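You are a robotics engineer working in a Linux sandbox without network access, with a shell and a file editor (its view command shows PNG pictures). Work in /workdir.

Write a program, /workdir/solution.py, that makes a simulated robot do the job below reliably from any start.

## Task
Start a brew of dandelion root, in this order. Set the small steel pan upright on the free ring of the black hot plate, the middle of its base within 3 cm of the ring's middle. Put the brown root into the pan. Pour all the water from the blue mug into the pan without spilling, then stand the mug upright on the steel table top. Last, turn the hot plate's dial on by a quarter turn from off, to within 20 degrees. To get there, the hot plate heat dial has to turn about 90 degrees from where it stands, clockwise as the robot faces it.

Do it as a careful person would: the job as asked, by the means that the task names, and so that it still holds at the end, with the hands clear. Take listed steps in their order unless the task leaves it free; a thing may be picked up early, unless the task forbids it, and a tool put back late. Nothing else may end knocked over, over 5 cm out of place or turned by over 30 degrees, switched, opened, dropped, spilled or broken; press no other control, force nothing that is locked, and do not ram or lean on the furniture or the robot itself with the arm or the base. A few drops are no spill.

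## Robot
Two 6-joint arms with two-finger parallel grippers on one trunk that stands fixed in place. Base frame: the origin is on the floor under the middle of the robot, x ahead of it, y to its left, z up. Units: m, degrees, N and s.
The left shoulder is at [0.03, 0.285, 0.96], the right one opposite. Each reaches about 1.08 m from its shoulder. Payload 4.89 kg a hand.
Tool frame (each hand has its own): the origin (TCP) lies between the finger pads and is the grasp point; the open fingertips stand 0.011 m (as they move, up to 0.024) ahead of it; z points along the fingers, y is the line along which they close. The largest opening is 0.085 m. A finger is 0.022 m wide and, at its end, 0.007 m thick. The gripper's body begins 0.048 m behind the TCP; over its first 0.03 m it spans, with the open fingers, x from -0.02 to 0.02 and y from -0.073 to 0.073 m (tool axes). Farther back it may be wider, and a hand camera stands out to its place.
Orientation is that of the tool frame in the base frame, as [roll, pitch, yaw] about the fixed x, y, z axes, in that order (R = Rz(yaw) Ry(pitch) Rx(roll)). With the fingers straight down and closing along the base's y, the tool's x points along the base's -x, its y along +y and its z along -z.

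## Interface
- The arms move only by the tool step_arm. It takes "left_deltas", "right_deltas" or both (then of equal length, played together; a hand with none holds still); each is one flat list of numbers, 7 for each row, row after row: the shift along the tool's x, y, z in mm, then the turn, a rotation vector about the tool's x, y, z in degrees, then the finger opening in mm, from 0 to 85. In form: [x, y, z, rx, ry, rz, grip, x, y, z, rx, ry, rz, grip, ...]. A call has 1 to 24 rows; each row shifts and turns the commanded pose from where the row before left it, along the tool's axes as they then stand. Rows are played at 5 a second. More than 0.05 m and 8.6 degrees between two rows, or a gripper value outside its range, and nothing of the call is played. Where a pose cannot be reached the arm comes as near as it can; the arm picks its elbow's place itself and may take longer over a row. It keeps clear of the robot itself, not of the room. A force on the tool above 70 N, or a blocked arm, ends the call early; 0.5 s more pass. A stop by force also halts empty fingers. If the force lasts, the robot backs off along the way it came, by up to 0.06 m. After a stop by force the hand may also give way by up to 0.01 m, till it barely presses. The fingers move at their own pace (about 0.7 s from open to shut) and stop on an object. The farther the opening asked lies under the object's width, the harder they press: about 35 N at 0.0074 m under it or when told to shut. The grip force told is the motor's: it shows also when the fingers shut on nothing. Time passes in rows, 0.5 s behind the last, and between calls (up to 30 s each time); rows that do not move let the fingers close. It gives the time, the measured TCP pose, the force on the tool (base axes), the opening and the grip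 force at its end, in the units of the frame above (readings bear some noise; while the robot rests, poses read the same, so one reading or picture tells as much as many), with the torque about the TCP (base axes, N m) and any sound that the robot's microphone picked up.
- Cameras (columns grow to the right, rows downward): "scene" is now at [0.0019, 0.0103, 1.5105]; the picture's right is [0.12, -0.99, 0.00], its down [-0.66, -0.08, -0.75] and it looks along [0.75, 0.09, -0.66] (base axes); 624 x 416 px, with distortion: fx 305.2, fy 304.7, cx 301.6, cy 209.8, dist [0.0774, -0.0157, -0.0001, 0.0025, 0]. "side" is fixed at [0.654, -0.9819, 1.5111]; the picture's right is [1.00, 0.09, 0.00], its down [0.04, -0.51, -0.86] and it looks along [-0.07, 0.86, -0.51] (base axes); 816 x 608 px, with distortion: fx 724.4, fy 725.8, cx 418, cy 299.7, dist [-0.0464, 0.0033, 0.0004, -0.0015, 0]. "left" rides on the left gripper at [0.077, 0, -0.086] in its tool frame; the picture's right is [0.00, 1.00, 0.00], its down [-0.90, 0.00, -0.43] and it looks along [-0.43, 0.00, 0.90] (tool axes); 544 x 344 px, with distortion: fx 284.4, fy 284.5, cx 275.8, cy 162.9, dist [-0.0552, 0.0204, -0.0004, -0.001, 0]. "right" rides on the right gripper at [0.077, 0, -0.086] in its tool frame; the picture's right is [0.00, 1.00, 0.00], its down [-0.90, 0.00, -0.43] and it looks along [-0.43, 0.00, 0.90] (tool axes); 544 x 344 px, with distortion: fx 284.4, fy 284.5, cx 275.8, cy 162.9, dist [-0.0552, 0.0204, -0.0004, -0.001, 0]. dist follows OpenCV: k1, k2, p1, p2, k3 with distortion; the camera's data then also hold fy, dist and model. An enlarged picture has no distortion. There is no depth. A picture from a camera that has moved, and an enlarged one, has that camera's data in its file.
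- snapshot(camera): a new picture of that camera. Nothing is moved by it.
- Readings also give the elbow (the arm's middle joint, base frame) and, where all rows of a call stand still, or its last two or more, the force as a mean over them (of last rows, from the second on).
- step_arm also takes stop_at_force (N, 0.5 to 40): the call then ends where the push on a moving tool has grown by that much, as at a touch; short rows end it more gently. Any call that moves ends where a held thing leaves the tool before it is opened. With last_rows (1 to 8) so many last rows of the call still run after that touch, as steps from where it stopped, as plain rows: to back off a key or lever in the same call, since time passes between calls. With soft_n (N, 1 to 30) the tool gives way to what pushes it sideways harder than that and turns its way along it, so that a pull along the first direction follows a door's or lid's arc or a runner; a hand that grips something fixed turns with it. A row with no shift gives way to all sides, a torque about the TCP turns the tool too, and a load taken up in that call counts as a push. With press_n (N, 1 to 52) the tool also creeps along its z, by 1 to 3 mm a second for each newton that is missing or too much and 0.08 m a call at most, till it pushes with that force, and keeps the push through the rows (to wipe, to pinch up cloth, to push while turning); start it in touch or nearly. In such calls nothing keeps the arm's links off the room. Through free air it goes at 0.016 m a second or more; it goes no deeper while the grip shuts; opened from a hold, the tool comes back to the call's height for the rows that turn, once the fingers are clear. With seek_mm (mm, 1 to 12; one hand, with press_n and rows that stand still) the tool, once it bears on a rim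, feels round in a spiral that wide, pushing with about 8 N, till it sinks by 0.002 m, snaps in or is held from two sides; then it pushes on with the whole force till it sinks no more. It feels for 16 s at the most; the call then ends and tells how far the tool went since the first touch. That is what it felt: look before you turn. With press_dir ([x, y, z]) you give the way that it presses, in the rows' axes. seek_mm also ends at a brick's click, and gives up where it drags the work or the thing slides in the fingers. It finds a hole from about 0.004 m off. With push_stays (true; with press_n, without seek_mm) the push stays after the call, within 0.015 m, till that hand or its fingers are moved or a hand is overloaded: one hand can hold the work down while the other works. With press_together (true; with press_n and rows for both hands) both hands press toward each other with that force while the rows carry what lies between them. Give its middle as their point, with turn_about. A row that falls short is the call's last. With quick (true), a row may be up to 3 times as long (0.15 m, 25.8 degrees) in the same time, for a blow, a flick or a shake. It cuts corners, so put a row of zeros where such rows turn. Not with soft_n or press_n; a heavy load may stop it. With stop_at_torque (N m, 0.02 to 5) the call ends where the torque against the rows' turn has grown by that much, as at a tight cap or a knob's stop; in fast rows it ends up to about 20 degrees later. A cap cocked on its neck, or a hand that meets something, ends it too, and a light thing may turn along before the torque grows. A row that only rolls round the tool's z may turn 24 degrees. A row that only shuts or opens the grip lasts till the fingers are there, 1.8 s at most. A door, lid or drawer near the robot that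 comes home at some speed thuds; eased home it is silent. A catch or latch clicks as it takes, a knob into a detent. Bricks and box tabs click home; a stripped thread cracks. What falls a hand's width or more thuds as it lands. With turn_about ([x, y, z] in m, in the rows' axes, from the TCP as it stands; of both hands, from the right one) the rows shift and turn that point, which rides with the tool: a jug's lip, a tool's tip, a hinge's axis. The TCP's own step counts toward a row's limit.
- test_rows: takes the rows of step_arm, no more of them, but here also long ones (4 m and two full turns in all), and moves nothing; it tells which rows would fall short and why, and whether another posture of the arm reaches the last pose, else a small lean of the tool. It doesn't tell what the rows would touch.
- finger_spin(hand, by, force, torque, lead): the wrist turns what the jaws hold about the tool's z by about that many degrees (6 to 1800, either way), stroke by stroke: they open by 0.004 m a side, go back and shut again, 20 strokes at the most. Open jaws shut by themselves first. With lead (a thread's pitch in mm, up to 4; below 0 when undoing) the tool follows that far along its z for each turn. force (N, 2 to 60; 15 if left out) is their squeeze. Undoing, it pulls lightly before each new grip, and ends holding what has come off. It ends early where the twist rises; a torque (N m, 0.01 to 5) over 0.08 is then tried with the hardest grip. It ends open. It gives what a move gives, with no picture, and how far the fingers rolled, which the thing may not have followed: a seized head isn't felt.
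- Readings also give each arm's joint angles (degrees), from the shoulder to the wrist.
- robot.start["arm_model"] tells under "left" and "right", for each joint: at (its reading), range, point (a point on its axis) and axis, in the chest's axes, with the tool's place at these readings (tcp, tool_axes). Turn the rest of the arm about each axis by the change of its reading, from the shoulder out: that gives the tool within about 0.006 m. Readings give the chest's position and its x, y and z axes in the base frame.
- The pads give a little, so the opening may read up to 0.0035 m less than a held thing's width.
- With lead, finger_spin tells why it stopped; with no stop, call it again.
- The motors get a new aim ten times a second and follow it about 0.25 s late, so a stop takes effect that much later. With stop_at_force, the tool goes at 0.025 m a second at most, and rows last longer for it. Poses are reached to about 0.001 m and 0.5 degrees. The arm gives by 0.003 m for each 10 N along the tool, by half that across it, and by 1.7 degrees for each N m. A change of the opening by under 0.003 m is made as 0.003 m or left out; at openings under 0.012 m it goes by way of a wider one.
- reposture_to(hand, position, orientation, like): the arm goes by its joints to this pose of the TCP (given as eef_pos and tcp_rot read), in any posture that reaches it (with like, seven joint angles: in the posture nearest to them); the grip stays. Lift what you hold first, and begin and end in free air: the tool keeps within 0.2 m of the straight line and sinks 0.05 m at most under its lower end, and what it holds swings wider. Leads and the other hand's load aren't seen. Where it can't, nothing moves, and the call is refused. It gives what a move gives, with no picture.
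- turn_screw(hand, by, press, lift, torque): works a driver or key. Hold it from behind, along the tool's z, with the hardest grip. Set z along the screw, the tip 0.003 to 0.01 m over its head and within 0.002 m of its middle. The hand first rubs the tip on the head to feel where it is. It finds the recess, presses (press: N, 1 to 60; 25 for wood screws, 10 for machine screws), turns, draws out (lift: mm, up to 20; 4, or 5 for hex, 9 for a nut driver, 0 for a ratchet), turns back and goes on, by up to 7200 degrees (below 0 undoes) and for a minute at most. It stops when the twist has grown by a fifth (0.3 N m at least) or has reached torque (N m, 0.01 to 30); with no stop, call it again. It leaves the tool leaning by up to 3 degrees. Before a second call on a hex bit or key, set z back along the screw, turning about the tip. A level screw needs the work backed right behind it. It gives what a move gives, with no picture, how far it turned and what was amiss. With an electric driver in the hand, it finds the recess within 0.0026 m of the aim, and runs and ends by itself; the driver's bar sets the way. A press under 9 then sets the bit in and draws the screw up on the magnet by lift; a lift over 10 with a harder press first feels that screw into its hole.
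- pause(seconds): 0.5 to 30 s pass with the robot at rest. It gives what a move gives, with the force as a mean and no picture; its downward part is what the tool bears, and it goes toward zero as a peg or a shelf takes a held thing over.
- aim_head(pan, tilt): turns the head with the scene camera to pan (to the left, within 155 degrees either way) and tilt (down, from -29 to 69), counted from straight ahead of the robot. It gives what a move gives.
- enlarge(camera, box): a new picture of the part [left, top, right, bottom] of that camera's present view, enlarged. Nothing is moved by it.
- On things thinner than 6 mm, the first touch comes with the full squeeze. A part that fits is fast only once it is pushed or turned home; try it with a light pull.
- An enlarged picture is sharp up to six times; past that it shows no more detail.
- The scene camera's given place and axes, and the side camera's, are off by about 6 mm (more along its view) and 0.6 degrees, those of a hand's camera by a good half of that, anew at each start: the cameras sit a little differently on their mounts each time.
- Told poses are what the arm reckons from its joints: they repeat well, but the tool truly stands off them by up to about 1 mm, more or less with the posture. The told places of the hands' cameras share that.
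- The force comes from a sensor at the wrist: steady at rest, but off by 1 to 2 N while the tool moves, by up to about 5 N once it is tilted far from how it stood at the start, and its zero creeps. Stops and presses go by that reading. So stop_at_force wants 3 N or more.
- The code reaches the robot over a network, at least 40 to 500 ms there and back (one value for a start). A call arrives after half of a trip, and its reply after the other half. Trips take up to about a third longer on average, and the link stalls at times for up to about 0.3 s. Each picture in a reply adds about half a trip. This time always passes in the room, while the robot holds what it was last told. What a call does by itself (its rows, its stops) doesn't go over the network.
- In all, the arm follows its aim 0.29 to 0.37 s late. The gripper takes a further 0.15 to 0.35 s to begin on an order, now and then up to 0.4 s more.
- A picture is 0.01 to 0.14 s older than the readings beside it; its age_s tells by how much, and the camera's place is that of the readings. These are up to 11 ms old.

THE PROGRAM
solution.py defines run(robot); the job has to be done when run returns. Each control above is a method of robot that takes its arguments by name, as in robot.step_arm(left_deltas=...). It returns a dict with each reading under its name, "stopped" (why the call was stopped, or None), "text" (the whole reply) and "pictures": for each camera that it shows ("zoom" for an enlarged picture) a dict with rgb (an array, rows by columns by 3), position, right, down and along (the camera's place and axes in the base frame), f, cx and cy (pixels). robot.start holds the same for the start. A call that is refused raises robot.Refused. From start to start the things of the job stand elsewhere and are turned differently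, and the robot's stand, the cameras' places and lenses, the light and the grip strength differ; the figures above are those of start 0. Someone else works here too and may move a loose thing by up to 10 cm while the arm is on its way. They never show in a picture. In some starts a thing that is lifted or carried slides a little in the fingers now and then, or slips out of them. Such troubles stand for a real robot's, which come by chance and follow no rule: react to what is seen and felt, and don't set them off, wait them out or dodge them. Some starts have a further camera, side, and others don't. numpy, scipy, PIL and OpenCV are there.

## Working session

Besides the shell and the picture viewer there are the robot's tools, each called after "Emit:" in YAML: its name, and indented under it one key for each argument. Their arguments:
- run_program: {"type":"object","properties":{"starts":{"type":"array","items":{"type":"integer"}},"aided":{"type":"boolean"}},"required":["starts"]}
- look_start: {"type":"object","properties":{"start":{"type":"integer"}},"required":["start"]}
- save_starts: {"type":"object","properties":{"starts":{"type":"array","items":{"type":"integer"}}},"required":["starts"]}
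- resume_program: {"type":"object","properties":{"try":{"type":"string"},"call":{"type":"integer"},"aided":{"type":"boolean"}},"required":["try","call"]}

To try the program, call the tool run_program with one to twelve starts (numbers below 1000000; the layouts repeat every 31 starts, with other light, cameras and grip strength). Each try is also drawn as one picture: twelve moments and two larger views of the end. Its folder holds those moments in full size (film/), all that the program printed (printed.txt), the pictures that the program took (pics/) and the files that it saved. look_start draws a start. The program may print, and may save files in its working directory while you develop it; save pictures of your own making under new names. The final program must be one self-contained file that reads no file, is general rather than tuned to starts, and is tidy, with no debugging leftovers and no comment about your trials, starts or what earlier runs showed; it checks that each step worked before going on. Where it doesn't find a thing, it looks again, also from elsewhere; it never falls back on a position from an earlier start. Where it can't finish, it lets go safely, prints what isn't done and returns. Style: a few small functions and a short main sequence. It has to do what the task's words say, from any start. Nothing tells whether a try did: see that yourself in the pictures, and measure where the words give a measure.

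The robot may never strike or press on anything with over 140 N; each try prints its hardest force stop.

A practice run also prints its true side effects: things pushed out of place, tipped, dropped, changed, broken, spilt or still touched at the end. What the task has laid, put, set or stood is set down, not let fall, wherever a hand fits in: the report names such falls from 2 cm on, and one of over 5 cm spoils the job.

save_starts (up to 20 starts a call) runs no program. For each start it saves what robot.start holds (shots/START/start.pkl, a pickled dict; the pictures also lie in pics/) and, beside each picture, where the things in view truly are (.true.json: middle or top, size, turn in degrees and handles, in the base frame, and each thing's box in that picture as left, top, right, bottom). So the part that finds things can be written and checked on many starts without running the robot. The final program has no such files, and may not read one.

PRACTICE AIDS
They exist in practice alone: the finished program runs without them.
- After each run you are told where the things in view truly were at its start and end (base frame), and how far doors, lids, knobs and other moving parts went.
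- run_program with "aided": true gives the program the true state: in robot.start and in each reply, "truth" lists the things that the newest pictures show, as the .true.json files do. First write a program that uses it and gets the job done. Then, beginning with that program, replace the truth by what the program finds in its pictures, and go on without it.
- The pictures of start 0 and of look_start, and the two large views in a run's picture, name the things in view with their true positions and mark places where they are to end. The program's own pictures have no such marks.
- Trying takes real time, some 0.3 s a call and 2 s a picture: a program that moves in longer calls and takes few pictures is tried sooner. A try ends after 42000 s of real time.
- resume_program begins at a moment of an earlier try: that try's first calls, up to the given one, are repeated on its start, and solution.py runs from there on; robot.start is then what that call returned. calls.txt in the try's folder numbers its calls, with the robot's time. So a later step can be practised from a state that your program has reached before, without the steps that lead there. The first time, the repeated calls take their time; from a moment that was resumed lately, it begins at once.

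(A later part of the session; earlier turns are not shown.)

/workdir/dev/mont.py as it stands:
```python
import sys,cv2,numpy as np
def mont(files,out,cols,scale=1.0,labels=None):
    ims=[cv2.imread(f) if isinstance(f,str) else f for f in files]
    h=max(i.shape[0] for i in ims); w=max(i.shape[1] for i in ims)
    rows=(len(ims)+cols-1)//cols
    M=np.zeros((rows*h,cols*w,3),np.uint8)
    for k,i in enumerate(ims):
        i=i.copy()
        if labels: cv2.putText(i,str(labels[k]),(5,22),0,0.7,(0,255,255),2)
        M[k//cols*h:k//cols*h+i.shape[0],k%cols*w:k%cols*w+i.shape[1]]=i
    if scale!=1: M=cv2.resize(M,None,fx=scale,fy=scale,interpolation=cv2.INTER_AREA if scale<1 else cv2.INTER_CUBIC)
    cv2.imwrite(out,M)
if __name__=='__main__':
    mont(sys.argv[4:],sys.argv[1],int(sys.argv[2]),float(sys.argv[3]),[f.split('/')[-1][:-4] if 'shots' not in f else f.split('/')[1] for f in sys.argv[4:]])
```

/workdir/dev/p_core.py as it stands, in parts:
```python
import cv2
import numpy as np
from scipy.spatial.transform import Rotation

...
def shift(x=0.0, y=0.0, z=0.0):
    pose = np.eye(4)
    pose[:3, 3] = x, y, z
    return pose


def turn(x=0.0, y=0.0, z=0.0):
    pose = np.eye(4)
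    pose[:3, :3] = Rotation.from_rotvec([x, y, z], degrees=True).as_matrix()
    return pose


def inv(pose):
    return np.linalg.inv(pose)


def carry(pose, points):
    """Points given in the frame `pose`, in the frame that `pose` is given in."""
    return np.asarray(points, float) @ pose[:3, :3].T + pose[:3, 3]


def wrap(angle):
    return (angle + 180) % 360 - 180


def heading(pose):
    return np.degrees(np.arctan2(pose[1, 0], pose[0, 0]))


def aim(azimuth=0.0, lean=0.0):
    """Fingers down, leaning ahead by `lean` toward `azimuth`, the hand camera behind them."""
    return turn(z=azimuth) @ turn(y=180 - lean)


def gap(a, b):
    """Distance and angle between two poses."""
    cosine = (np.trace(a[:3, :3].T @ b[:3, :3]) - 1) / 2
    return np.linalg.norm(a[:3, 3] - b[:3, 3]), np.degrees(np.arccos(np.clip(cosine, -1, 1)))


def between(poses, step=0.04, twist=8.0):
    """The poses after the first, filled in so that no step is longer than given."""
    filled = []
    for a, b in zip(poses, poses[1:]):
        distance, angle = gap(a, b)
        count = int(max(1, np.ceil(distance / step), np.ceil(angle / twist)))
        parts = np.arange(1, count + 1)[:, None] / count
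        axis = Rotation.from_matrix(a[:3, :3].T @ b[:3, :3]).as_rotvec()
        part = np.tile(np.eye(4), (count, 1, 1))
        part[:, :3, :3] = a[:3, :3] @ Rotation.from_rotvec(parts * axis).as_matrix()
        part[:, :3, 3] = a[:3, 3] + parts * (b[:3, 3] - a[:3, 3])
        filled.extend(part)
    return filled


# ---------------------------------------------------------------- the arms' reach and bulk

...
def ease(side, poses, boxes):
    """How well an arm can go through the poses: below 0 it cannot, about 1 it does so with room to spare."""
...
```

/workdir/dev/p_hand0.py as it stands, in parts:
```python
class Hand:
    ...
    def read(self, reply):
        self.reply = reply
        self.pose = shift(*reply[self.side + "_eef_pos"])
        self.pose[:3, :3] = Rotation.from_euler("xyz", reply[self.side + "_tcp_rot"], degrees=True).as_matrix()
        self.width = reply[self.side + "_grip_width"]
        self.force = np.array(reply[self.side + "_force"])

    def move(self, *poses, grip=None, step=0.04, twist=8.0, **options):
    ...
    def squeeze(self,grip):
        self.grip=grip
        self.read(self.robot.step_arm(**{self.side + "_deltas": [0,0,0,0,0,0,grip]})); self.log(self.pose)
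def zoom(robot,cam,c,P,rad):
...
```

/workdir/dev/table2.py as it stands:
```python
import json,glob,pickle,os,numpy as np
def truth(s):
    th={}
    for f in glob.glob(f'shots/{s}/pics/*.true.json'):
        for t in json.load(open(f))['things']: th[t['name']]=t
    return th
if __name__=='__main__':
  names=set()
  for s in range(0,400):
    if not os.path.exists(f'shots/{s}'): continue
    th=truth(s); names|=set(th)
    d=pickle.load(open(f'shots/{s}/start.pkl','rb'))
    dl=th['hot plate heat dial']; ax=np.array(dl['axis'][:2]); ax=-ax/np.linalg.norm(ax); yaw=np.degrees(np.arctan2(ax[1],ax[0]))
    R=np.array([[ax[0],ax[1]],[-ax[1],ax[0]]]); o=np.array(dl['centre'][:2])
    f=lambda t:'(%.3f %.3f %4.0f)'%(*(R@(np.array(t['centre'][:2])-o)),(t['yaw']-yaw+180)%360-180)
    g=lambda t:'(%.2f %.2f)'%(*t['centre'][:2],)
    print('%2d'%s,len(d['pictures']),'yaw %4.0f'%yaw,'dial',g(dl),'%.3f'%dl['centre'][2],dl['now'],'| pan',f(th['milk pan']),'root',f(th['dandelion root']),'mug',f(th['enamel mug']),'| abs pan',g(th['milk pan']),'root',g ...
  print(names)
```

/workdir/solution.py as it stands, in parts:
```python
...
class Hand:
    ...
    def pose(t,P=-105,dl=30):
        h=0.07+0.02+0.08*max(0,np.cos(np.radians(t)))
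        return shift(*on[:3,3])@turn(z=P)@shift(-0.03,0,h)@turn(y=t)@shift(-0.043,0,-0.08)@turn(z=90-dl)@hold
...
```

View /workdir/dev/m1.jpg

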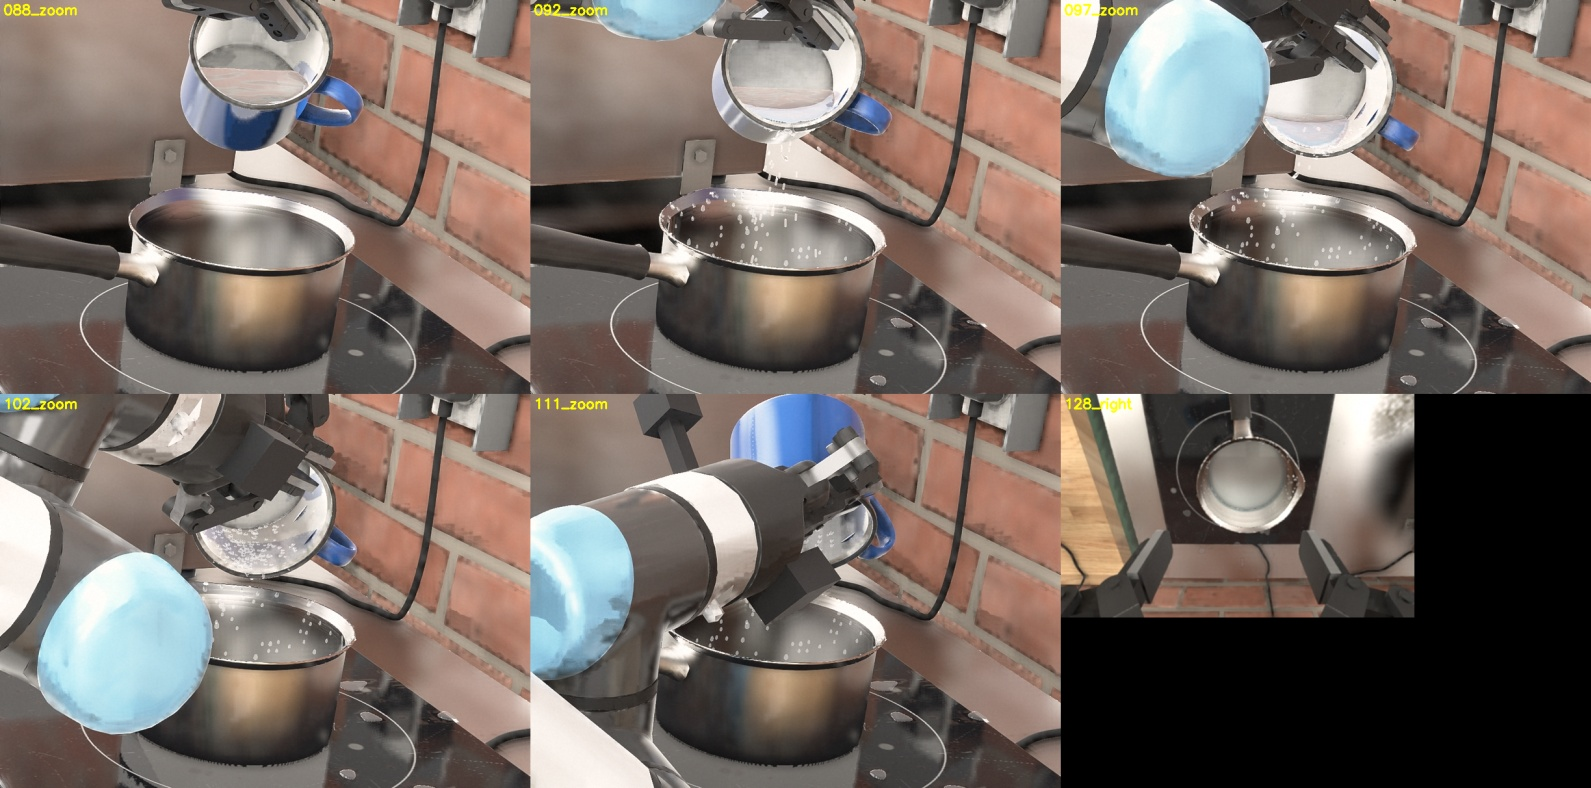

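```bash
cd /workdir; cat dev/p_core.py dev/p_hand0.py > solution.py; cat >> solution.py <<'E'
def run(robot):
    Hand.log=lambda s,l:print('   stop',s.reply['stopped'][:90]) if s.reply['stopped'] and 'as much as was asked' not in s.reply['stopped'] else None
    L,R=Hand(robot,'left'),Hand(robot,'right'); side=robot.start['pictures']['side']
    def T(n):
        for cam in('side','right','scene'):
            t=[t for t in robot.snapshot(camera=cam)['truth'] if t['name']==n]
            if t: return {k:t[0].get(k) for k in('centre','yaw','tilt','foot_top_z','now') if k in t[0]}
    L.move(shift(0.3,0.7,1.3)@aim(30))
    def pan():
        t=T('milk pan'); return shift(*t['centre'][:2],0.9)@turn(z=t['yaw'])@shift(-0.075,0.003)
    for az,sg,lean,depth in((0,-1,30,0.016),(0,-1,45,0.012),(-30,-1,35,0.018),(30,-1,35,0.018),(30,-1,20,0.024)):
        G=shift(*pan()[:3,3])@turn(z=az)@shift(0,sg*0.065,0.07-depth)@aim(0,lean)@shift(z=-0.005)
        print('ease',ease('right',[G,shift(z=0.07)@G],[]))
        R.move(shift(z=0.07)@G,grip=28); R.move(G,step=0.02); R.squeeze(0); a=T('milk pan')
        R.move(shift(z=0.06)@G,step=0.02); b=T('milk pan'); robot.pause(seconds=4); print(az,lean,depth,R.width,a,b,T('milk pan'))
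        R.move(shift(z=0.02)@G); R.move(shift(z=-0.01)@G,stop_at_force=5,step=0.01); R.squeeze(28); R.move(shift(z=0.07)@G)
    R.move(shift(z=0.2)@G)
    D=shift(0.629,-0.23,0.934)@turn(y=12.7)
    def at(a,out=0.016,up=0): return D@turn(x=a)@shift(-out,0,up)@aim(0,15)@shift(z=-0.014)
    print('ease',ease('right',[at(-45,0.03,0.06),at(-45),at(0),at(45)],[]))
    R.move(shift(z=0.1)@at(-45,0.03,0.06),at(-45,0.03,0.06),grip=48); R.move(at(-45,0.024),step=0.02); print(R.force)
    R.move(at(-45,0.008),step=0.004,stop_at_force=3); print('touch',(inv(at(-45,0))@R.pose)[:3,3],R.force)
    zoom(robot,'side',side,D[:3,3],0.07)
    R.move(at(-45)); R.squeeze(0); print(R.width,R.force,T('hot plate heat dial'))
    for a in range(-30,46,15):
        R.move(at(a-7.5),at(a),twist=4); print(a+45,R.width,R.force,R.reply['right_torque'],T('hot plate heat dial'),[l for l in R.reply['text'].split('\n') if 'click' in l])
    zoom(robot,'side',side,D[:3,3],0.07)
    R.squeeze(48); R.move(at(45,0.025,0.06)); print(T('hot plate heat dial'))
    R.move(shift(-0.05,0,0.09)@D@aim(0,45),grip=85); robot.snapshot(camera='right'); robot.pause(seconds=5);print(T('hot plate heat dial'))
E
```

```text
(no output)
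```

Emit:
run_program:
  starts: [12]
  aided: true

```text
start 12: the program ran to its end; ended at 159 s after 94 calls; force stops 0; side effects: none; picture: runs/008_start12/film.png
truly, at the start (base frame, m): milk pan middle [0.806, 0.16, 0.949], turned 180.0 degrees; hot plate top [0.815, -0.15, 0.965], turned -90.0 degrees; dandelion root middle [0.586, -0.144, 0.908], turned 85.0 degrees; enamel mug middle [0.583, 0.103, 0.94], turned 0.0 degrees; cooking table top top [0.824, 0.2, 0.9], turned -90.0 degrees; hot plate heat dial middle [0.619, -0.23, 0.937], turned to 210.0 degrees (shut 210.0, open 0.0); mini oven temperature dial middle [0.683, 0.318, 1.092], turned to -0.0 degrees (shut 0.0, open 270.0); hot plate middle [0.795, -0.15, 0.932], turned -90.0 degrees
truly, at the end (base frame, m): milk pan middle [0.814, 0.13, 0.949], turned -166.0 degrees; hot plate top [0.815, -0.15, 0.965], turned -90.0 degrees; dandelion root middle [0.586, -0.144, 0.908], turned 85.0 degrees; enamel mug middle [0.583, 0.103, 0.94], turned 0.0 degrees; cooking table top top [0.824, 0.2, 0.9], turned -90.0 degrees; hot plate heat dial middle [0.619, -0.231, 0.937], turned to 120.1 degrees (shut 210.0, open 0.0); hot plate middle [0.795, -0.15, 0.932], turned -90.0 degrees
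truly, parts that move: hot plate heat dial turns from 210 (shut) to 0 (open) degrees: 210 at the start, 120.1 to 210 on the way, 120.1 at the end; mini oven temperature dial turns from 0 (shut) to 270 (open) degrees: -0 at the start, -0 to -0 on the way, -0 at the end; mini oven timer dial turns from 0 (shut) to 270 (open) degrees: -0 at the start, -0 to -0 on the way, -0 at the end; kettle switch turns from 0 (shut) to 14 (open) degrees: 0 at the start, 0 to 0 on the way, 0 at the end
op_z': [0.9, 0.999]} {'centre': [0.807, 0.148, 1.0], 'yaw': -177.0, 'tilt': 7, 'foot_top_z': [0.939, 1.06]} {'centre': [0.807, 0.148, 1.0], 'yaw': -177.0, 'tilt': 7, 'foot_top_z': [0.939, 1.06]}
ease -9.0
-30 35 0.018 0.0075 {'centre': [0.808, 0.141, 0.95], 'yaw': -173.0, 'tilt': 0, 'foot_top_z': [0.9, 0.999]} {'centre': [0.806, 0.139, 1.004], 'yaw': -170.0, 'tilt': 7, 'foot_top_z': [0.941, 1.067]} {'centre': [0.806, 0.139, 1.004], 'yaw': -170.0, 'tilt': 7, 'foot_top_z': [0.941, 1.067]}
ease 0.6426337690485624
30 35 0.018 0.0075 {'centre': [0.81, 0.132, 0.949], 'yaw': -168.0, 'tilt': 0, 'foot_top_z': [0.899, 0.999]} {'centre': [0.811, 0.131, 0.995], 'yaw': -167.0, 'tilt': 7, 'foot_top_z': [0.93, 1.061]} {'centre': [0.811, 0.131, 0.995], 'yaw': -167.0, 'tilt': 7, 'foot_top_z': [0.929, 1.061]}
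ease -9.0
30 20 0.024 0.0 {'centre': [0.814, 0.13, 0.949], 'yaw': -166.0, 'tilt': 0, 'foot_top_z': [0.9, 0.998]} {'centre': [0.814, 0.13, 0.949], 'yaw': -166.0, 'tilt': 0, 'foot_top_z': [0.9, 0.998]} {'centre': [0.814, 0.13, 0.949], 'yaw': -166.0, 'tilt': 0, 'foot_top_z': [0.9, 0.998]}
ease 1.0
[ 0.4  1.3 -0.1]
touch [ 0.01309885  0.00065776 -0.00288424] [-0.7  0.9  0.3]
     milk pan [0.814, 0.13, 0.949] -166.0 0 [0.9, 0.998] None {}
     dandelion root [0.586, -0.144, 0.908] 85.0 0 [0.899, 0.916] None {}
     enamel mug [0.583, 0.103, 0.94] 0.0 0 [0.9, 0.98] None {}
     hot plate heat dial [0.619, -0.23, 0.937] None None None 210.0 {}
0.0331 [ 0.2  2.7 -1.5] {'centre': [0.619, -0.23, 0.937], 'now': 209.6}
15 0.0331 [-0.3  1.9 -5.9] [-0.09, 0.06, 0.02] {'centre': [0.619, -0.231, 0.937], 'now': 195.0} []
30 0.0331 [ 3.5  3.4 -4.2] [-0.03, -0.03, 0.11] {'centre': [0.619, -0.231, 0.937], 'now': 179.8} []
45 0.0331 [ 3.1  4.1 -4.3] [0.0, 0.03, 0.21] {'centre': [0.619, -0.231, 0.937], 'now': 164.7} []
60 0.0331 [ 6.2  5.9 -4.4] [0.05, -0.1, 0.03] {'centre': [0.619, -0.231, 0.937], 'now': 150.4} []
75 0.0331 [ 5.   5.5 -1.3] [-0.09, -0.17, 0.13] {'centre': [0.619, -0.231, 0.937], 'now': 134.7} ['heard: click']
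90 0.0331 [ 6.   6.  -0.9] [-0.15, -0.24, 0.01] {'centre': [0.619, -0.231, 0.937], 'now': 120.1} []
     milk pan [0.814, 0.13, 0.949] -166.0 0 [0.9, 0.998] None {}
     dandelion root [0.586, -0.144, 0.908] 85.0 0 [0.899, 0.916] None {}
     enamel mug [0.583, 0.103, 0.94] 0.0 0 [0.9, 0.98] None {}
     hot plate heat dial [0.619, -0.231, 0.937] None None None 120.1 {}
{'centre': [0.619, -0.231, 0.937], 'now': 120.1}
{'centre': [0.619, -0.231, 0.937], 'now': 120.1}
```

```bash
cd /workdir; D=$(ls -d runs/* | tail -1); grep -v "^     " $D/printed.txt | sed "s/'centre'//g;s/'foot_top_z'//g;s/'//g" | cut -c1-250 | head -14;  python3 dev/mont.py dev/m1.jpg 3 0.65 $D/pics/*zoom.png $(ls $D/pics/*right.png | tail -1)
```

```text
ease 0.3698708509688818
0 30 0.016 0.0084 {: [0.808, 0.16, 0.949], yaw: 179.0, tilt: 0, : [0.9, 0.999]} {: [0.804, 0.154, 1.001], yaw: -179.0, tilt: 7, : [0.941, 1.06]} {: [0.804, 0.155, 1.001], yaw: -179.0, tilt: 6, : [0.941, 1.06]}
ease 1.0
0 45 0.012 0.0087 {: [0.808, 0.151, 0.949], yaw: -177.0, tilt: 0, : [0.9, 0.999]} {: [0.807, 0.148, 1.0], yaw: -177.0, tilt: 7, : [0.939, 1.06]} {: [0.807, 0.148, 1.0], yaw: -177.0, tilt: 7, : [0.939, 1.06]}
ease -9.0
-30 35 0.018 0.0075 {: [0.808, 0.141, 0.95], yaw: -173.0, tilt: 0, : [0.9, 0.999]} {: [0.806, 0.139, 1.004], yaw: -170.0, tilt: 7, : [0.941, 1.067]} {: [0.806, 0.139, 1.004], yaw: -170.0, tilt: 7, : [0.941, 1.067]}
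ease 0.6426337690485624
30 35 0.018 0.0075 {: [0.81, 0.132, 0.949], yaw: -168.0, tilt: 0, : [0.899, 0.999]} {: [0.811, 0.131, 0.995], yaw: -167.0, tilt: 7, : [0.93, 1.061]} {: [0.811, 0.131, 0.995], yaw: -167.0, tilt: 7, : [0.929, 1.061]}
ease -9.0
30 20 0.024 0.0 {: [0.814, 0.13, 0.949], yaw: -166.0, tilt: 0, : [0.9, 0.998]} {: [0.814, 0.13, 0.949], yaw: -166.0, tilt: 0, : [0.9, 0.998]} {: [0.814, 0.13, 0.949], yaw: -166.0, tilt: 0, : [0.9, 0.998]}
ease 1.0
[ 0.4  1.3 -0.1]
touch [ 0.01309885  0.00065776 -0.00288424] [-0.7  0.9  0.3]
0.0331 [ 0.2  2.7 -1.5] {: [0.619, -0.23, 0.937], now: 209.6}
```

View /workdir/dev/m1.jpg

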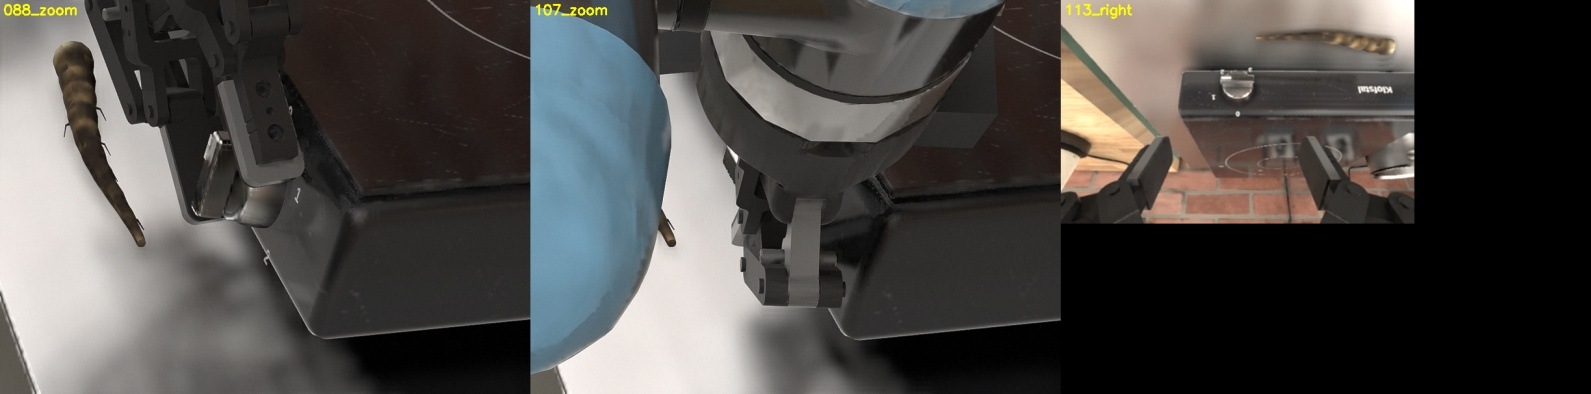

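```bash
cd /workdir; python3 - <<'E'
s=open('dev/p_core.py').read()
s=s[:s.index("# ---------------------------------------------------------------- the arms' reach and bulk")]
s+='''# ---------------------------------------------------------------- the workplace and its things

TABLE_Z, PLATE_Z = 0.9, 0.965
FURNITURE = [  # x, y, z spans from the floor under the ring's middle, x toward the wall
    ((-0.291, 0.31), (-1.5, 0.95), (0.0, TABLE_Z)),        # table and counter
    ((-0.188, 0.15), (-0.145, 0.145), (TABLE_Z, 0.93)),    # hot plate, whose front slopes
    ((-0.18, 0.15), (-0.143, 0.143), (0.93, PLATE_Z)),
    ((-0.21, -0.18), (-0.097, -0.063), (0.92, 0.954)),     # its dial
    ((-0.122, 0.195), (0.425, 0.875), (TABLE_Z, 1.175)),   # oven
    ((-0.143, -0.12), (0.45, 0.49), (0.975, 1.11)),        # its dials
    ((-0.172, -0.12), (0.53, 0.855), (1.125, 1.15)),       # its handle
    ((0.24, 0.33), (-0.5, 0.4), (1.05, 1.19)),             # sockets
    ((0.31, 0.6), (-2.0, 2.0), (0.0, 3.0)),                # wall
    ((-0.12, 0.17), (-0.7, -0.38), (TABLE_Z, 1.16))]       # kettle
TRUNK = [((-0.12, 0.1), (-0.1, 0.1), (0.0, 1.6)), ((-0.12, 0.18), (-0.56, 0.56), (0.0, 0.82)),
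         ((-0.04, 0.16), (0.32, 0.52), (0.8, 1.03)), ((-0.04, 0.16), (-0.52, -0.32), (0.8, 1.03))]
DIAL = shift(-0.186, -0.08, 0.934) @ turn(y=12.7)  # its foot on the panel, x along its axis into the plate

# A vessel's frame lies in the middle of its base, with x toward its handle.
Vessel = namedtuple("Vessel", "name wall rim height handle handle_radius")
PAN = Vessel("pan", 0.065, 0.070, 0.070, np.linspace((0.085, 0, 0.057), (0.206, 0, 0.087), 6), 0.015)
MUG = Vessel("mug", 0.039, 0.043, 0.080, np.array([(0.05, 0, 0.06), (0.065, 0, 0.052), (0.058, 0, 0.03)]), 0.011)


def block(frame, xs, ys, zs, rounding=0.0):
    """An obstacle: a box in `frame`, widened all round its z by `rounding`."""
    spans = np.array([xs, ys, zs], float)
    return inv(frame @ shift(*spans.mean(1))), np.ptp(spans, axis=1) / 2, rounding


def handle_blocks(vessel, pose):
    r = vessel.handle_radius
    return [block(pose, (x, x), (y, y), (z - r, z + r), r) for x, y, z in vessel.handle]


def vessel_blocks(vessel, pose):
    return [block(pose, (0, 0), (0, 0), (0, vessel.height), vessel.rim)] + handle_blocks(vessel, pose)


def circle(radius, z=0.0, count=8):
    angles = np.arange(count) * 2 * np.pi / count
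    return np.c_[radius * np.cos(angles), radius * np.sin(angles), np.full(count, z)]


def vessel_balls(vessel, hold):
    """Balls round a vessel, in the frame of the tool that holds it at `hold`."""
    body = np.r_[circle(vessel.rim - 0.01, 0.01), circle(vessel.rim - 0.01, vessel.height - 0.01)]
    radii = [0.012] * len(body) + [vessel.handle_radius] * len(vessel.handle)
    return np.c_[carry(inv(hold), np.r_[body, vessel.handle]), radii]


# ---------------------------------------------------------------- reach, room and routes

ARM_BASE = np.array([0.06, 0.42, 0.96])
UPPER_ARM, FOREARM, WRIST_ASIDE, WRIST_LINK, HAND_LENGTH = 0.425, 0.392, 0.134, 0.1, 0.242
JOINT_RANGE = np.array([[-165, -85, 14, -58, 18, -168], [165, 105, 156, 265, 162, 168]])
FINGER = [(0.017, 0.004, 0.011), (0.033, -0.022, 0.011), (0.045, -0.04, 0.011), (0.055, -0.064, 0.014)]
HAND_BALLS = np.array([(0, side * y, z, r) for y, z, r in FINGER for side in (1, -1)] + [  # x, y, z, radius
    (0, 0, -0.045, 0.021), (0, 0, -0.11, 0.04), (0, 0, -0.15, 0.042), (0, 0, -0.195, 0.046), (0, 0, -0.242, 0.06),
    (0.08, 0, -0.098, 0.024), (-0.043, 0, -0.088, 0.021), (-0.043, 0, -0.112, 0.021)])
NO_LOAD = np.zeros((0, 4))


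def mirror(side):
    return np.array([1, 1 if side == "left" else -1, 1])


def posture(side, poses):
    """For tool poses: the joint angles with the elbow up (NaN out of reach), and balls round the links."""
    tool_x, tool_z, tcp = (poses[:, :3, k] * mirror(side) for k in (0, 2, 3))
    wrist = tcp - HAND_LENGTH * tool_z - ARM_BASE
    with np.errstate(invalid="ignore"):
        pan = -np.arctan2(wrist[:, 1], wrist[:, 0]) - np.arcsin(WRIST_ASIDE / np.hypot(*wrist[:, :2].T))
        out, across = np.c_[np.cos(pan), -np.sin(pan), 0 * pan], np.c_[np.sin(pan), np.cos(pan), 0 * pan]
        link = np.cross(tool_z, across)
        link /= np.linalg.norm(link, axis=1, keepdims=True)
        knuckle = wrist - WRIST_LINK * link
        far, high = np.sum(knuckle * out, 1), knuckle[:, 2]
        bend = np.arccos((far ** 2 + high ** 2 - UPPER_ARM ** 2 - FOREARM ** 2) / (2 * UPPER_ARM * FOREARM))
    lift = np.arctan2(far, high) - np.arctan2(FOREARM * np.sin(bend), UPPER_ARM + FOREARM * np.cos(bend))
    pitch = lift + bend + np.arctan2(link[:, 2], np.sum(link * out, 1))
    swing = np.arccos(np.clip(-np.sum(tool_z * across, 1), -1, 1))
    roll = np.arctan2(np.sum(np.cross(link, tool_x) * tool_z, 1), -np.sum(link * tool_x, 1))
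    elbow = UPPER_ARM * (out * np.sin(lift)[:, None] + np.outer(np.cos(lift), [0, 0, 1]))
    outer = knuckle + WRIST_ASIDE * across
    spots = [knuckle, elbow - WRIST_ASIDE * across] + [elbow + k * (outer - elbow) for k in np.linspace(0, 1, 6)]
    links = (np.stack(spots, 1) + ARM_BASE) * mirror(side)
    return np.degrees(np.c_[pan, lift, bend, pitch, swing, roll]), links, [.06, .075, .07, .055, .05, .05, .05, .06]


def clearance(centres, radii, blocks):
    """The least room between any of the balls and any of the blocks."""
    least = 1.0
    for into_block, half, rounding in blocks:
        over = np.abs(carry(into_block, centres)) - half
        aside = np.linalg.norm(np.maximum(over[..., :2], 0), axis=-1) - rounding
        least = min(least, (np.hypot(np.maximum(aside, 0), np.maximum(over[..., 2], 0)) - radii).min())
    return least


def ease(side, path, blocks, load=NO_LOAD):
    """How well an arm can go along a path: below 0 not at all, at 1 with room to spare."""
    poses = np.array(path[:1] + between(path))
    joints, links, link_radii = posture(side, poses)
    if np.isnan(joints).any() or np.abs(np.diff(joints, axis=0, prepend=joints[:1])).max() > 45:
        return -9.0
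    spare = min((joints - JOINT_RANGE[0]).min(), (JOINT_RANGE[1] - joints).min())
    balls = np.r_[HAND_BALLS, load]
    centres = np.einsum("nij,kj->nki", poses[:, :3, :3], balls[:, :3]) + poses[:, None, :3, 3]
    room = clearance(np.concatenate([centres, links], 1), np.r_[balls[:, 3], link_radii], blocks)
    return min(spare / 20, room / 0.03, 1.0)


def lifted(pose, by):
    return shift(z=by) @ pose


def ways(side, start, goal):
    """Paths to choose from: straight, higher, drawn in toward the arm, and turning the other way round."""
    def via(pose, height, draw):
        toward = ((ARM_BASE * mirror(side)) - pose[:3, 3])[:2]
        return shift(*(draw * toward / np.linalg.norm(toward)), height - pose[2, 3]) @ pose

    yield [start, goal]
    for rise, draw_start, draw_goal in product((0, 0.04, 0.09, 0.16, 0.26), (0, 0.07, 0.16), (0, 0.07, 0.16)):
        height = max(start[2, 3], goal[2, 3]) + rise
        a, b = via(start, height, draw_start), via(goal, height, draw_goal)
        yield [start, a, b, goal]
        if gap(a, b)[1] > 100:
            middle = blend(a, b, [0.5])[0]
            middle[:3, :3] = turn(z=180)[:3, :3] @ middle[:3, :3]
            yield [start, a, middle, b, goal]


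def route(side, start, goal, blocks, load=NO_LOAD):
    """The best way from start to goal, as (ease, path)."""
    def length(path):
        return sum(np.dot(gap(a, b), (1, 0.002)) for a, b in zip(path, path[1:]))

    enough = 0.9 * min(ease(side, [start], blocks, load), ease(side, [goal], blocks, load))
    best = (-10.0, None)
    for path in sorted(ways(side, start, goal), key=length):
        best = max(best, (ease(side, path, blocks, load), path), key=first)
        if best[0] >= enough > 0:
            break
    return best
'''
s=s.replace('''import cv2
import numpy as np
''','''from collections import namedtuple
from itertools import product

import cv2
import numpy as np
''')
i=s.index("def between("); j=s.index("# ---------------------------------------------------------------- the workplace")
s=s[:i]+'''def blend(a, b, parts):
    """The poses at these parts of the way from a to b."""
    parts = np.asarray(parts)[:, None]
    axis = Rotation.from_matrix(a[:3, :3].T @ b[:3, :3]).as_rotvec()
    poses = np.tile(np.eye(4), (len(parts), 1, 1))
    poses[:, :3, :3] = a[:3, :3] @ Rotation.from_rotvec(parts * axis).as_matrix()
    poses[:, :3, 3] = a[:3, 3] + parts * (b[:3, 3] - a[:3, 3])
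    return poses


def between(path, step=0.04, twist=8.0):
    """The path after its first pose, filled in so that no step is longer than given."""
    filled = []
    for a, b in zip(path, path[1:]):
        count = int(max(1, *np.ceil(np.divide(gap(a, b), (step, twist)))))
        filled.extend(blend(a, b, np.arange(1, count + 1) / count))
    return filled


def first(entry):
    return entry[0]


'''+s[j:]
open('dev/p_core.py','w').write(s)
E
cat > dev/p_plan.py <<'E'


# ---------------------------------------------------------------- plans

HANG = 6.5      # a vessel that is pinched by its rim hangs this far off the line of the fingers
HOVER = 0.05    # the hand comes down on a thing from this far above its grasp
ROOT_SLOPE = 33  # the root is longer than the pan is wide, so it goes in aslant

Plan = namedtuple("Plan", "score grasp hold path")


def pinches(side, vessel, pose, blocks, leans):
    """The rim pinches within reach, as (ease, grasp, hold): the tool in the vessel's frame, standing and hanging."""
    found, blocks = [], blocks + handle_blocks(vessel, pose)
    for azimuth, wall, lean in product(range(0, 360, 15), (1, -1), leans):
        spot = turn(z=azimuth) @ shift(0, wall * vessel.wall, vessel.height - 0.022 + 0.00022 * lean)
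        tool = aim(0, lean) @ shift(z=-0.005)
        grasp, hold = spot @ tool, spot @ turn(x=-wall * HANG) @ tool
        score = ease(side, [pose @ grasp, lifted(pose @ hold, HOVER)], blocks)
        if score > 0:
            found.append((score - 0.003 * lean, grasp, hold))
    return found


def with_route(side, options, start_of, blocks, load_of):
    """Of the best few plans, the one that is best when the way to its path's beginning is counted too."""
    best = None
    for plan in sorted(options, key=first, reverse=True)[:25]:
        if best and best.score >= plan.score - 0.1:
            break
        score, way = route(side, start_of(plan), plan.path[0], blocks, load_of(plan))
        if score > 0 and (not best or min(score, plan.score) > best.score):
            best = plan._replace(score=min(score, plan.score))
    return best


def dial_pose(plate, angle, out=0.016, up=0.0):
    """The hand over the dial with its fingers on the round body, swung clockwise by `angle`."""
    return plate @ DIAL @ turn(x=angle) @ shift(-out, 0, up) @ aim(0, 15) @ shift(z=-0.014)


def plan_pan(side, plate, pan, blocks):
    """Pinch the pan and set it on the ring with its handle out of the way of the later steps."""
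    places = [plate @ shift(z=PLATE_Z) @ turn(z=a) for a in (-120, -90, -60, 45, 70, 95)]
    options = []
    for (score, grasp, hold), place in product(pinches(side, PAN, pan, blocks, (22, 34, 45)), places):
        path = [lifted(place @ hold, 0.03), place @ hold]
        score = min(score, ease(side, [path[1], lifted(path[1], HOVER)], blocks))
        options.append(Plan(score - gap(pan, place)[1] / 1000, grasp, hold, path))
    return with_route(side, options, lambda plan: lifted(pan @ plan.hold, 0.03), blocks,
                      lambda plan: vessel_balls(PAN, plan.hold))


def root_pose(pan, azimuth):
    """The root aslant in the pan, its x toward the lower end."""
    return pan @ turn(z=azimuth) @ shift(-0.001, 0, 0.047) @ turn(y=ROOT_SLOPE)


def plan_root(side, root, pan, blocks):
    """Grasp the root across, with the lean and tilt that keep the hand clear of the plate and the pan's wall."""
    wall = [block(pan @ shift(*spot), (0, 0), (0, 0), (0, PAN.height), 0.006) for spot in circle(0.068, count=24)]
    grasps = []
    for along, facing, lean, tilt in product((0.012, -0.012, -0.04, 0.045), (0, 180), (-20, 0, 20), (0, 8, -8, 15, -15)):
        tips = 0.0015 + 0.011 * abs(np.sin(np.radians(lean))) + 0.017 * abs(np.sin(np.radians(tilt)))
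        grasp = shift(along, 0, tips - 0.007) @ turn(x=tilt) @ aim(facing, lean) @ shift(z=-0.024)
        score = ease(side, [root @ grasp, root @ grasp @ shift(z=-HOVER)], blocks + vessel_blocks(PAN, pan))
        flip = turn(z=180 if along > 0.02 else 0)
        if score > 0:
            grasps.append((min(score, 0.3) - abs(tilt) / 120 - 0.1 * (abs(along) > 0.02), grasp, flip @ turn(x=-tilt) @ grasp))
    options = []
    for (score, grasp, hold), azimuth in product(sorted(grasps, key=first)[-12:], range(0, 360, 30)):
        laid = root_pose(pan, azimuth) @ hold
        path = [lifted(laid, 0.085), laid]
        room = ease(side, path, blocks + wall + handle_blocks(PAN, pan))
        if room > 0:
            options.append(Plan(0.3 + score + min(room, 0.6) - gap(root @ grasp, laid)[1] / 1500, grasp, hold, path))
    return with_route(side, options, lambda plan: lifted(root @ plan.grasp, 0.03), blocks + vessel_blocks(PAN, pan),
                      lambda plan: root_balls(plan.hold))


def root_balls(hold):
    return np.c_[carry(inv(hold), np.linspace((-0.06, 0, 0), (0.06, 0, 0), 5)), np.full(5, 0.008)]


def pour_pose(pan, azimuth, tilt):
    """The mug, x toward its lip, tilted toward `azimuth` with the lip as low over the pan as its wall allows."""
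    cos, sin = np.cos(np.radians(tilt)), np.sin(np.radians(tilt))
    rise = max(0.0, min(MUG.height * cos, 0.045 * cos / max(sin, 1e-3)))
    return pan @ turn(z=azimuth) @ shift(-0.025, 0, PAN.height + 0.016 + rise) @ turn(y=tilt) @ shift(-MUG.rim, 0, -MUG.height)


def plan_pour(side, mug, pan, blocks):
    """Pinch the mug and tip it over a part of its rim that is far from both the fingers and its handle."""
    def path_of(azimuth, at_lip, tilts):
        return [pour_pose(pan, azimuth, tilt) @ at_lip for tilt in tilts]

    around, scores, options = blocks + vessel_blocks(PAN, pan), {}, []
    for (score, grasp, hold), off in product(pinches(side, MUG, mug, around, (25, 38, 50)), (0, 30, -30, 55, -55)):
        lip = wrap(np.degrees(np.arctan2(grasp[1, 3], grasp[0, 3])) + 180 + off)
        at_lip = turn(z=-lip) @ hold
        key = tuple(at_lip.round(2).flat)
        if key not in scores:
            scores[key] = sorted(((ease(side, path_of(a, at_lip, (0, 45, 90, 125)), around), a)
                                  for a in range(0, 360, 15)), reverse=True)[:3]
        for pour_score, azimuth in scores[key]:
            if abs(lip) > 70 and pour_score > 0 and clearance(carry(pour_pose(pan, azimuth, 70), [(0, 0, 0.04)]), 0.05,
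                                                              handle_blocks(PAN, pan)) > 0:
                path = path_of(azimuth, at_lip, range(0, 126, 5))
                options.append(Plan(min(score, pour_score) - abs(off) / 300 - gap(mug @ hold, path[0])[1] / 1000,
                                    grasp, hold, path))
    return with_route(side, options, lambda plan: lifted(mug @ plan.hold, 0.025), around,
                      lambda plan: vessel_balls(MUG, plan.hold))
E
cat > dev/t_plan.py <<'E'
import sys,time; sys.path.insert(0,'/workdir/dev')
exec(open('/workdir/dev/p_core.py').read()+open('/workdir/dev/p_plan.py').read())
from table2 import truth
def layout(s):
    th=truth(s); dl=th['hot plate heat dial']; yaw=round(np.degrees(np.arctan2(-dl['axis'][1],-dl['axis'][0])))
    T=shift(*dl['centre'][:2])@turn(z=yaw)@shift(0.196,0.08)
    f=lambda t,dx,dy=0,z=0.9:shift(*t['centre'][:2],z)@turn(z=t['yaw'])@shift(dx,dy)
    return T,f(th['milk pan'],-0.075,0.003),f(th['enamel mug'],-0.016),f(th['dandelion root'],0,0,0.907)
def desc(T,P):
    P=inv(T)@P; y=P[:3,1]; az=np.degrees(np.arctan2(-y[0],y[1])); z=(turn(z=-az)@P)[:3,2]
    return 'az%4.0f ln%3.0f tl%3.0f'%(az,np.degrees(np.arctan2(z[0],-z[2])),np.degrees(np.arcsin(y[2])))
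if __name__=='__main__':
  for s in (range(31) if len(sys.argv)<2 else map(int,sys.argv[1:])):
    t0=time.time()
    T,pan,mug,root=layout(s); B=[block(T,*f) for f in FURNITURE]+[block(np.eye(4),*f) for f in TRUNK]
    side='left' if T[1,3]>0 else 'right'
    p=plan_pan(side,T,pan,B+vessel_blocks(MUG,mug)); line='%2d pan '%s
    if not p: print(line,'NONE'); continue
    on=p.path[-1]@inv(p.hold); line+='%.2f %s ->%4.0f'%(p.score,desc(T,pan@p.grasp),heading(inv(T)@on))
    r=plan_root(side,root,on,B+vessel_blocks(MUG,mug))
    line+=' | root '+('%.2f %s at %.3f > %s'%(r.score,desc(T,root@r.grasp),(r.grasp@shift(z=0.017))[0,3],desc(T,r.path[-1])) if r else 'NONE')
    m=plan_pour(side,mug,on,B)
    line+=' | mug '+('%.2f %s > %s'%(m.score,desc(T,mug@m.grasp),desc(T,m.path[0])) if m else 'NONE')
    line+=' | dial %.2f'%ease(side,[dial_pose(T,a) for a in(-45,0,45)],B[:1]+B[4:]+vessel_blocks(PAN,on)+vessel_blocks(MUG,mug))
    print(line,'%.0fs'%(time.time()-t0),flush=True)
E
python3 dev/t_plan.py
```

```text
 0 pan 0.85 az  -0 ln 22 tl  0 ->  95 | root 0.71 az -99 ln  0 tl  0 at -0.012 > az-115 ln-33 tl  0 | mug -0.01 az  66 ln 50 tl  0 > az -46 ln 50 tl -7 | dial 0.73 1s
 1 pan 0.01 az  45 ln 34 tl  0 ->-120 | root 0.71 az -90 ln-20 tl  0 at 0.010 > az -30 ln 13 tl  0 | mug 0.03 az 120 ln 50 tl  0 > az  66 ln 50 tl  6 | dial 0.73 1s
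 2 pan 0.47 az  -0 ln 45 tl  0 ->  95 | root 0.71 az-106 ln  0 tl  0 at -0.012 > az-115 ln-33 tl  0 | mug 0.15 az  91 ln 50 tl  0 > az -46 ln 50 tl -6 | dial 0.73 1s
 3 pan 0.03 az  60 ln 22 tl  0 ->-120 | root 0.71 az  58 ln-20 tl  0 at -0.014 > az  60 ln 13 tl  0 | mug NONE | dial 0.73 1s
 4 pan 0.39 az -45 ln 22 tl  0 ->-120 | root 0.71 az  76 ln  0 tl  0 at -0.012 > az 120 ln-33 tl -0 | mug 0.09 az  48 ln 50 tl  0 > az  81 ln 50 tl  6 | dial 0.73 1s
 5 pan 0.78 az  -0 ln 34 tl  0 ->-120 | root 0.58 az-105 ln  0 tl 15 at -0.012 > az-120 ln-33 tl -0 | mug 0.03 az 120 ln 50 tl  0 > az  66 ln 50 tl  7 | dial 0.73 1s
 6 pan 0.87 az  -0 ln 22 tl  0 ->-120 | root 0.71 az -82 ln  0 tl  0 at -0.012 > az -90 ln-33 tl  0 | mug -0.21 az  75 ln 50 tl  0 > az -51 ln 50 tl -6 | dial 0.73 1s
 7 pan 0.40 az  -0 ln 34 tl  0 ->-120 | root 0.71 az  18 ln  0 tl  0 at -0.012 > az  30 ln 33 tl  0 | mug NONE | dial 0.73 1s
 8 pan 0.78 az  -0 ln 34 tl  0 ->-120 | root 0.71 az -95 ln  0 tl  0 at -0.012 > az -90 ln-33 tl -0 | mug 0.10 az  55 ln 50 tl  0 > az  81 ln 50 tl  7 | dial 0.73 1s
 9 pan 0.18 az  -0 ln 34 tl  0 ->-120 | root 0.71 az -90 ln  0 tl  0 at -0.012 > az -90 ln-33 tl -0 | mug 0.03 az 120 ln 50 tl  0 > az  66 ln 50 tl  7 | dial 0.73 1s
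10 pan 0.33 az  -0 ln 45 tl  0 ->  95 | root 0.71 az  45 ln-20 tl  0 at -0.014 > az  35 ln 13 tl  0 | mug 0.21 az  64 ln 50 tl  0 > az -46 ln 50 tl -6 | dial 0.73 1s
11 pan 0.87 az  -0 ln 22 tl  0 ->-120 | root 0.71 az  91 ln  0 tl  0 at -0.012 > az 120 ln-33 tl -0 | mug 0.17 az  44 ln 50 tl  0 > az  81 ln 50 tl  6 | dial 0.73 1s
12 pan 0.84 az  15 ln 34 tl  0 ->-120 | root 0.60 az -95 ln-21 tl 15 at 0.010 > az -60 ln 13 tl  0 | mug 0.09 az  45 ln 50 tl  0 > az  81 ln 50 tl  6 | dial 0.73 1s
13 pan 0.77 az  -0 ln 22 tl  0 ->-120 | root 0.71 az-100 ln-20 tl  0 at -0.014 > az -90 ln 13 tl  0 | mug -0.18 az  74 ln 50 tl  0 > az -51 ln 50 tl -6 | dial 0.73 1s
14 pan 0.87 az  -0 ln 22 tl  0 ->-120 | root 0.71 az  55 ln  0 tl  0 at -0.012 > az  60 ln-33 tl  0 | mug 0.47 az  26 ln 38 tl  0 > az -15 ln 38 tl -6 | dial 0.61 2s
15 pan 0.36 az -15 ln 22 tl  0 ->-120 | root 0.71 az 131 ln  0 tl  0 at -0.012 > az 120 ln-33 tl -0 | mug 0.11 az  72 ln 50 tl  0 > az  81 ln 50 tl  6 | dial 0.73 1s
16 pan 0.17 az  45 ln 22 tl  0 ->-120 | root 0.62 az  66 ln  0 tl  0 at -0.012 > az 120 ln-33 tl  0 | mug -0.07 az  51 ln 50 tl  0 > az  51 ln 50 tl  7 | dial 0.73 1s
17 pan 0.57 az  -0 ln 45 tl  0 ->  95 | root 0.71 az -85 ln  0 tl  0 at -0.012 > az-115 ln-33 tl  0 | mug 0.08 az  53 ln 50 tl  0 > az  56 ln 50 tl  6 | dial 0.73 1s
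18 pan 0.53 az  15 ln 34 tl  0 ->-120 | root 0.71 az -95 ln  0 tl  0 at -0.012 > az -90 ln-33 tl  0 | mug 0.09 az  53 ln 50 tl  0 > az  81 ln 50 tl  6 | dial 0.73 1s
19 pan 0.76 az  -0 ln 34 tl  0 ->-120 | root 0.71 az -34 ln  0 tl  0 at -0.012 > az -90 ln-33 tl -0 | mug 0.05 az  42 ln 50 tl  0 > az  51 ln 50 tl  6 | dial 0.73 1s
20 pan 0.36 az -15 ln 22 tl  0 ->-120 | root 0.71 az -57 ln-20 tl  0 at -0.010 > az -90 ln-53 tl  0 | mug -0.12 az  37 ln 50 tl  0 > az  51 ln 50 tl  7 | dial 0.73 2s
21 pan 0.78 az  15 ln 45 tl  0 ->  95 | root 0.71 az-100 ln  0 tl  8 at -0.012 > az-115 ln-33 tl  0 | mug 0.08 az  71 ln 50 tl  0 > az -46 ln 50 tl -6 | dial 0.73 1s
22 pan 0.78 az  -0 ln 34 tl  0 ->-120 | root 0.71 az 126 ln 20 tl  0 at -0.010 > az  30 ln 53 tl  0 | mug -0.23 az  32 ln 50 tl  0 > az  66 ln 50 tl  7 | dial 0.73 2s
23 pan 0.39 az  45 ln 22 tl  0 ->-120 | root 0.71 az 129 ln  0 tl  0 at -0.012 > az 120 ln-33 tl  0 | mug 0.03 az 120 ln 50 tl  0 > az  66 ln 50 tl  7 | dial 0.73 1s
24 pan 0.56 az  -0 ln 34 tl  0 ->-120 | root 0.71 az 105 ln  0 tl  0 at -0.012 > az 120 ln-33 tl -0 | mug 0.11 az  32 ln 50 tl  0 > az  81 ln 50 tl  6 | dial 0.73 1s
25 pan 0.87 az  -0 ln 22 tl  0 ->-120 | root 0.10 az -60 ln 20 tl  0 at 0.010 > az -90 ln-13 tl  0 | mug -0.08 az  75 ln 50 tl  0 > az  81 ln 50 tl  6 | dial 0.73 1s
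26 pan 0.14 az  60 ln 22 tl  0 ->-120 | root 0.48 az 106 ln-20 tl  0 at -0.014 > az  90 ln 13 tl  0 | mug -0.10 az -26 ln 50 tl  0 > az -51 ln 50 tl -6 | dial 0.73 1s
27 pan 0.67 az  45 ln 22 tl  0 ->-120 | root 0.71 az  92 ln  0 tl  0 at -0.012 > az  90 ln-33 tl -0 | mug 0.12 az 120 ln 50 tl  0 > az  51 ln 50 tl  6 | dial 0.73 1s
28 pan 0.01 az  45 ln 34 tl  0 ->-120 | root 0.71 az -90 ln  0 tl  0 at -0.012 > az -90 ln-33 tl  0 | mug 0.08 az  64 ln 50 tl  0 > az  66 ln 50 tl  6 | dial 0.73 1s
29 pan 0.87 az  30 ln 22 tl  0 ->-120 | root 0.68 az   1 ln  0 tl  0 at 0.045 > az  -0 ln-33 tl -0 | mug 0.33 az -11 ln 38 tl  0 > az -90 ln 38 tl  7 | dial 0.61 2s
30 pan 0.84 az  -0 ln 22 tl  0 ->  95 | root 0.71 az -86 ln  0 tl  0 at -0.012 > az -55 ln 33 tl  0 | mug 0.07 az  41 ln 50 tl  0 > az  56 ln 50 tl  6 | dial 0.73 1s
```

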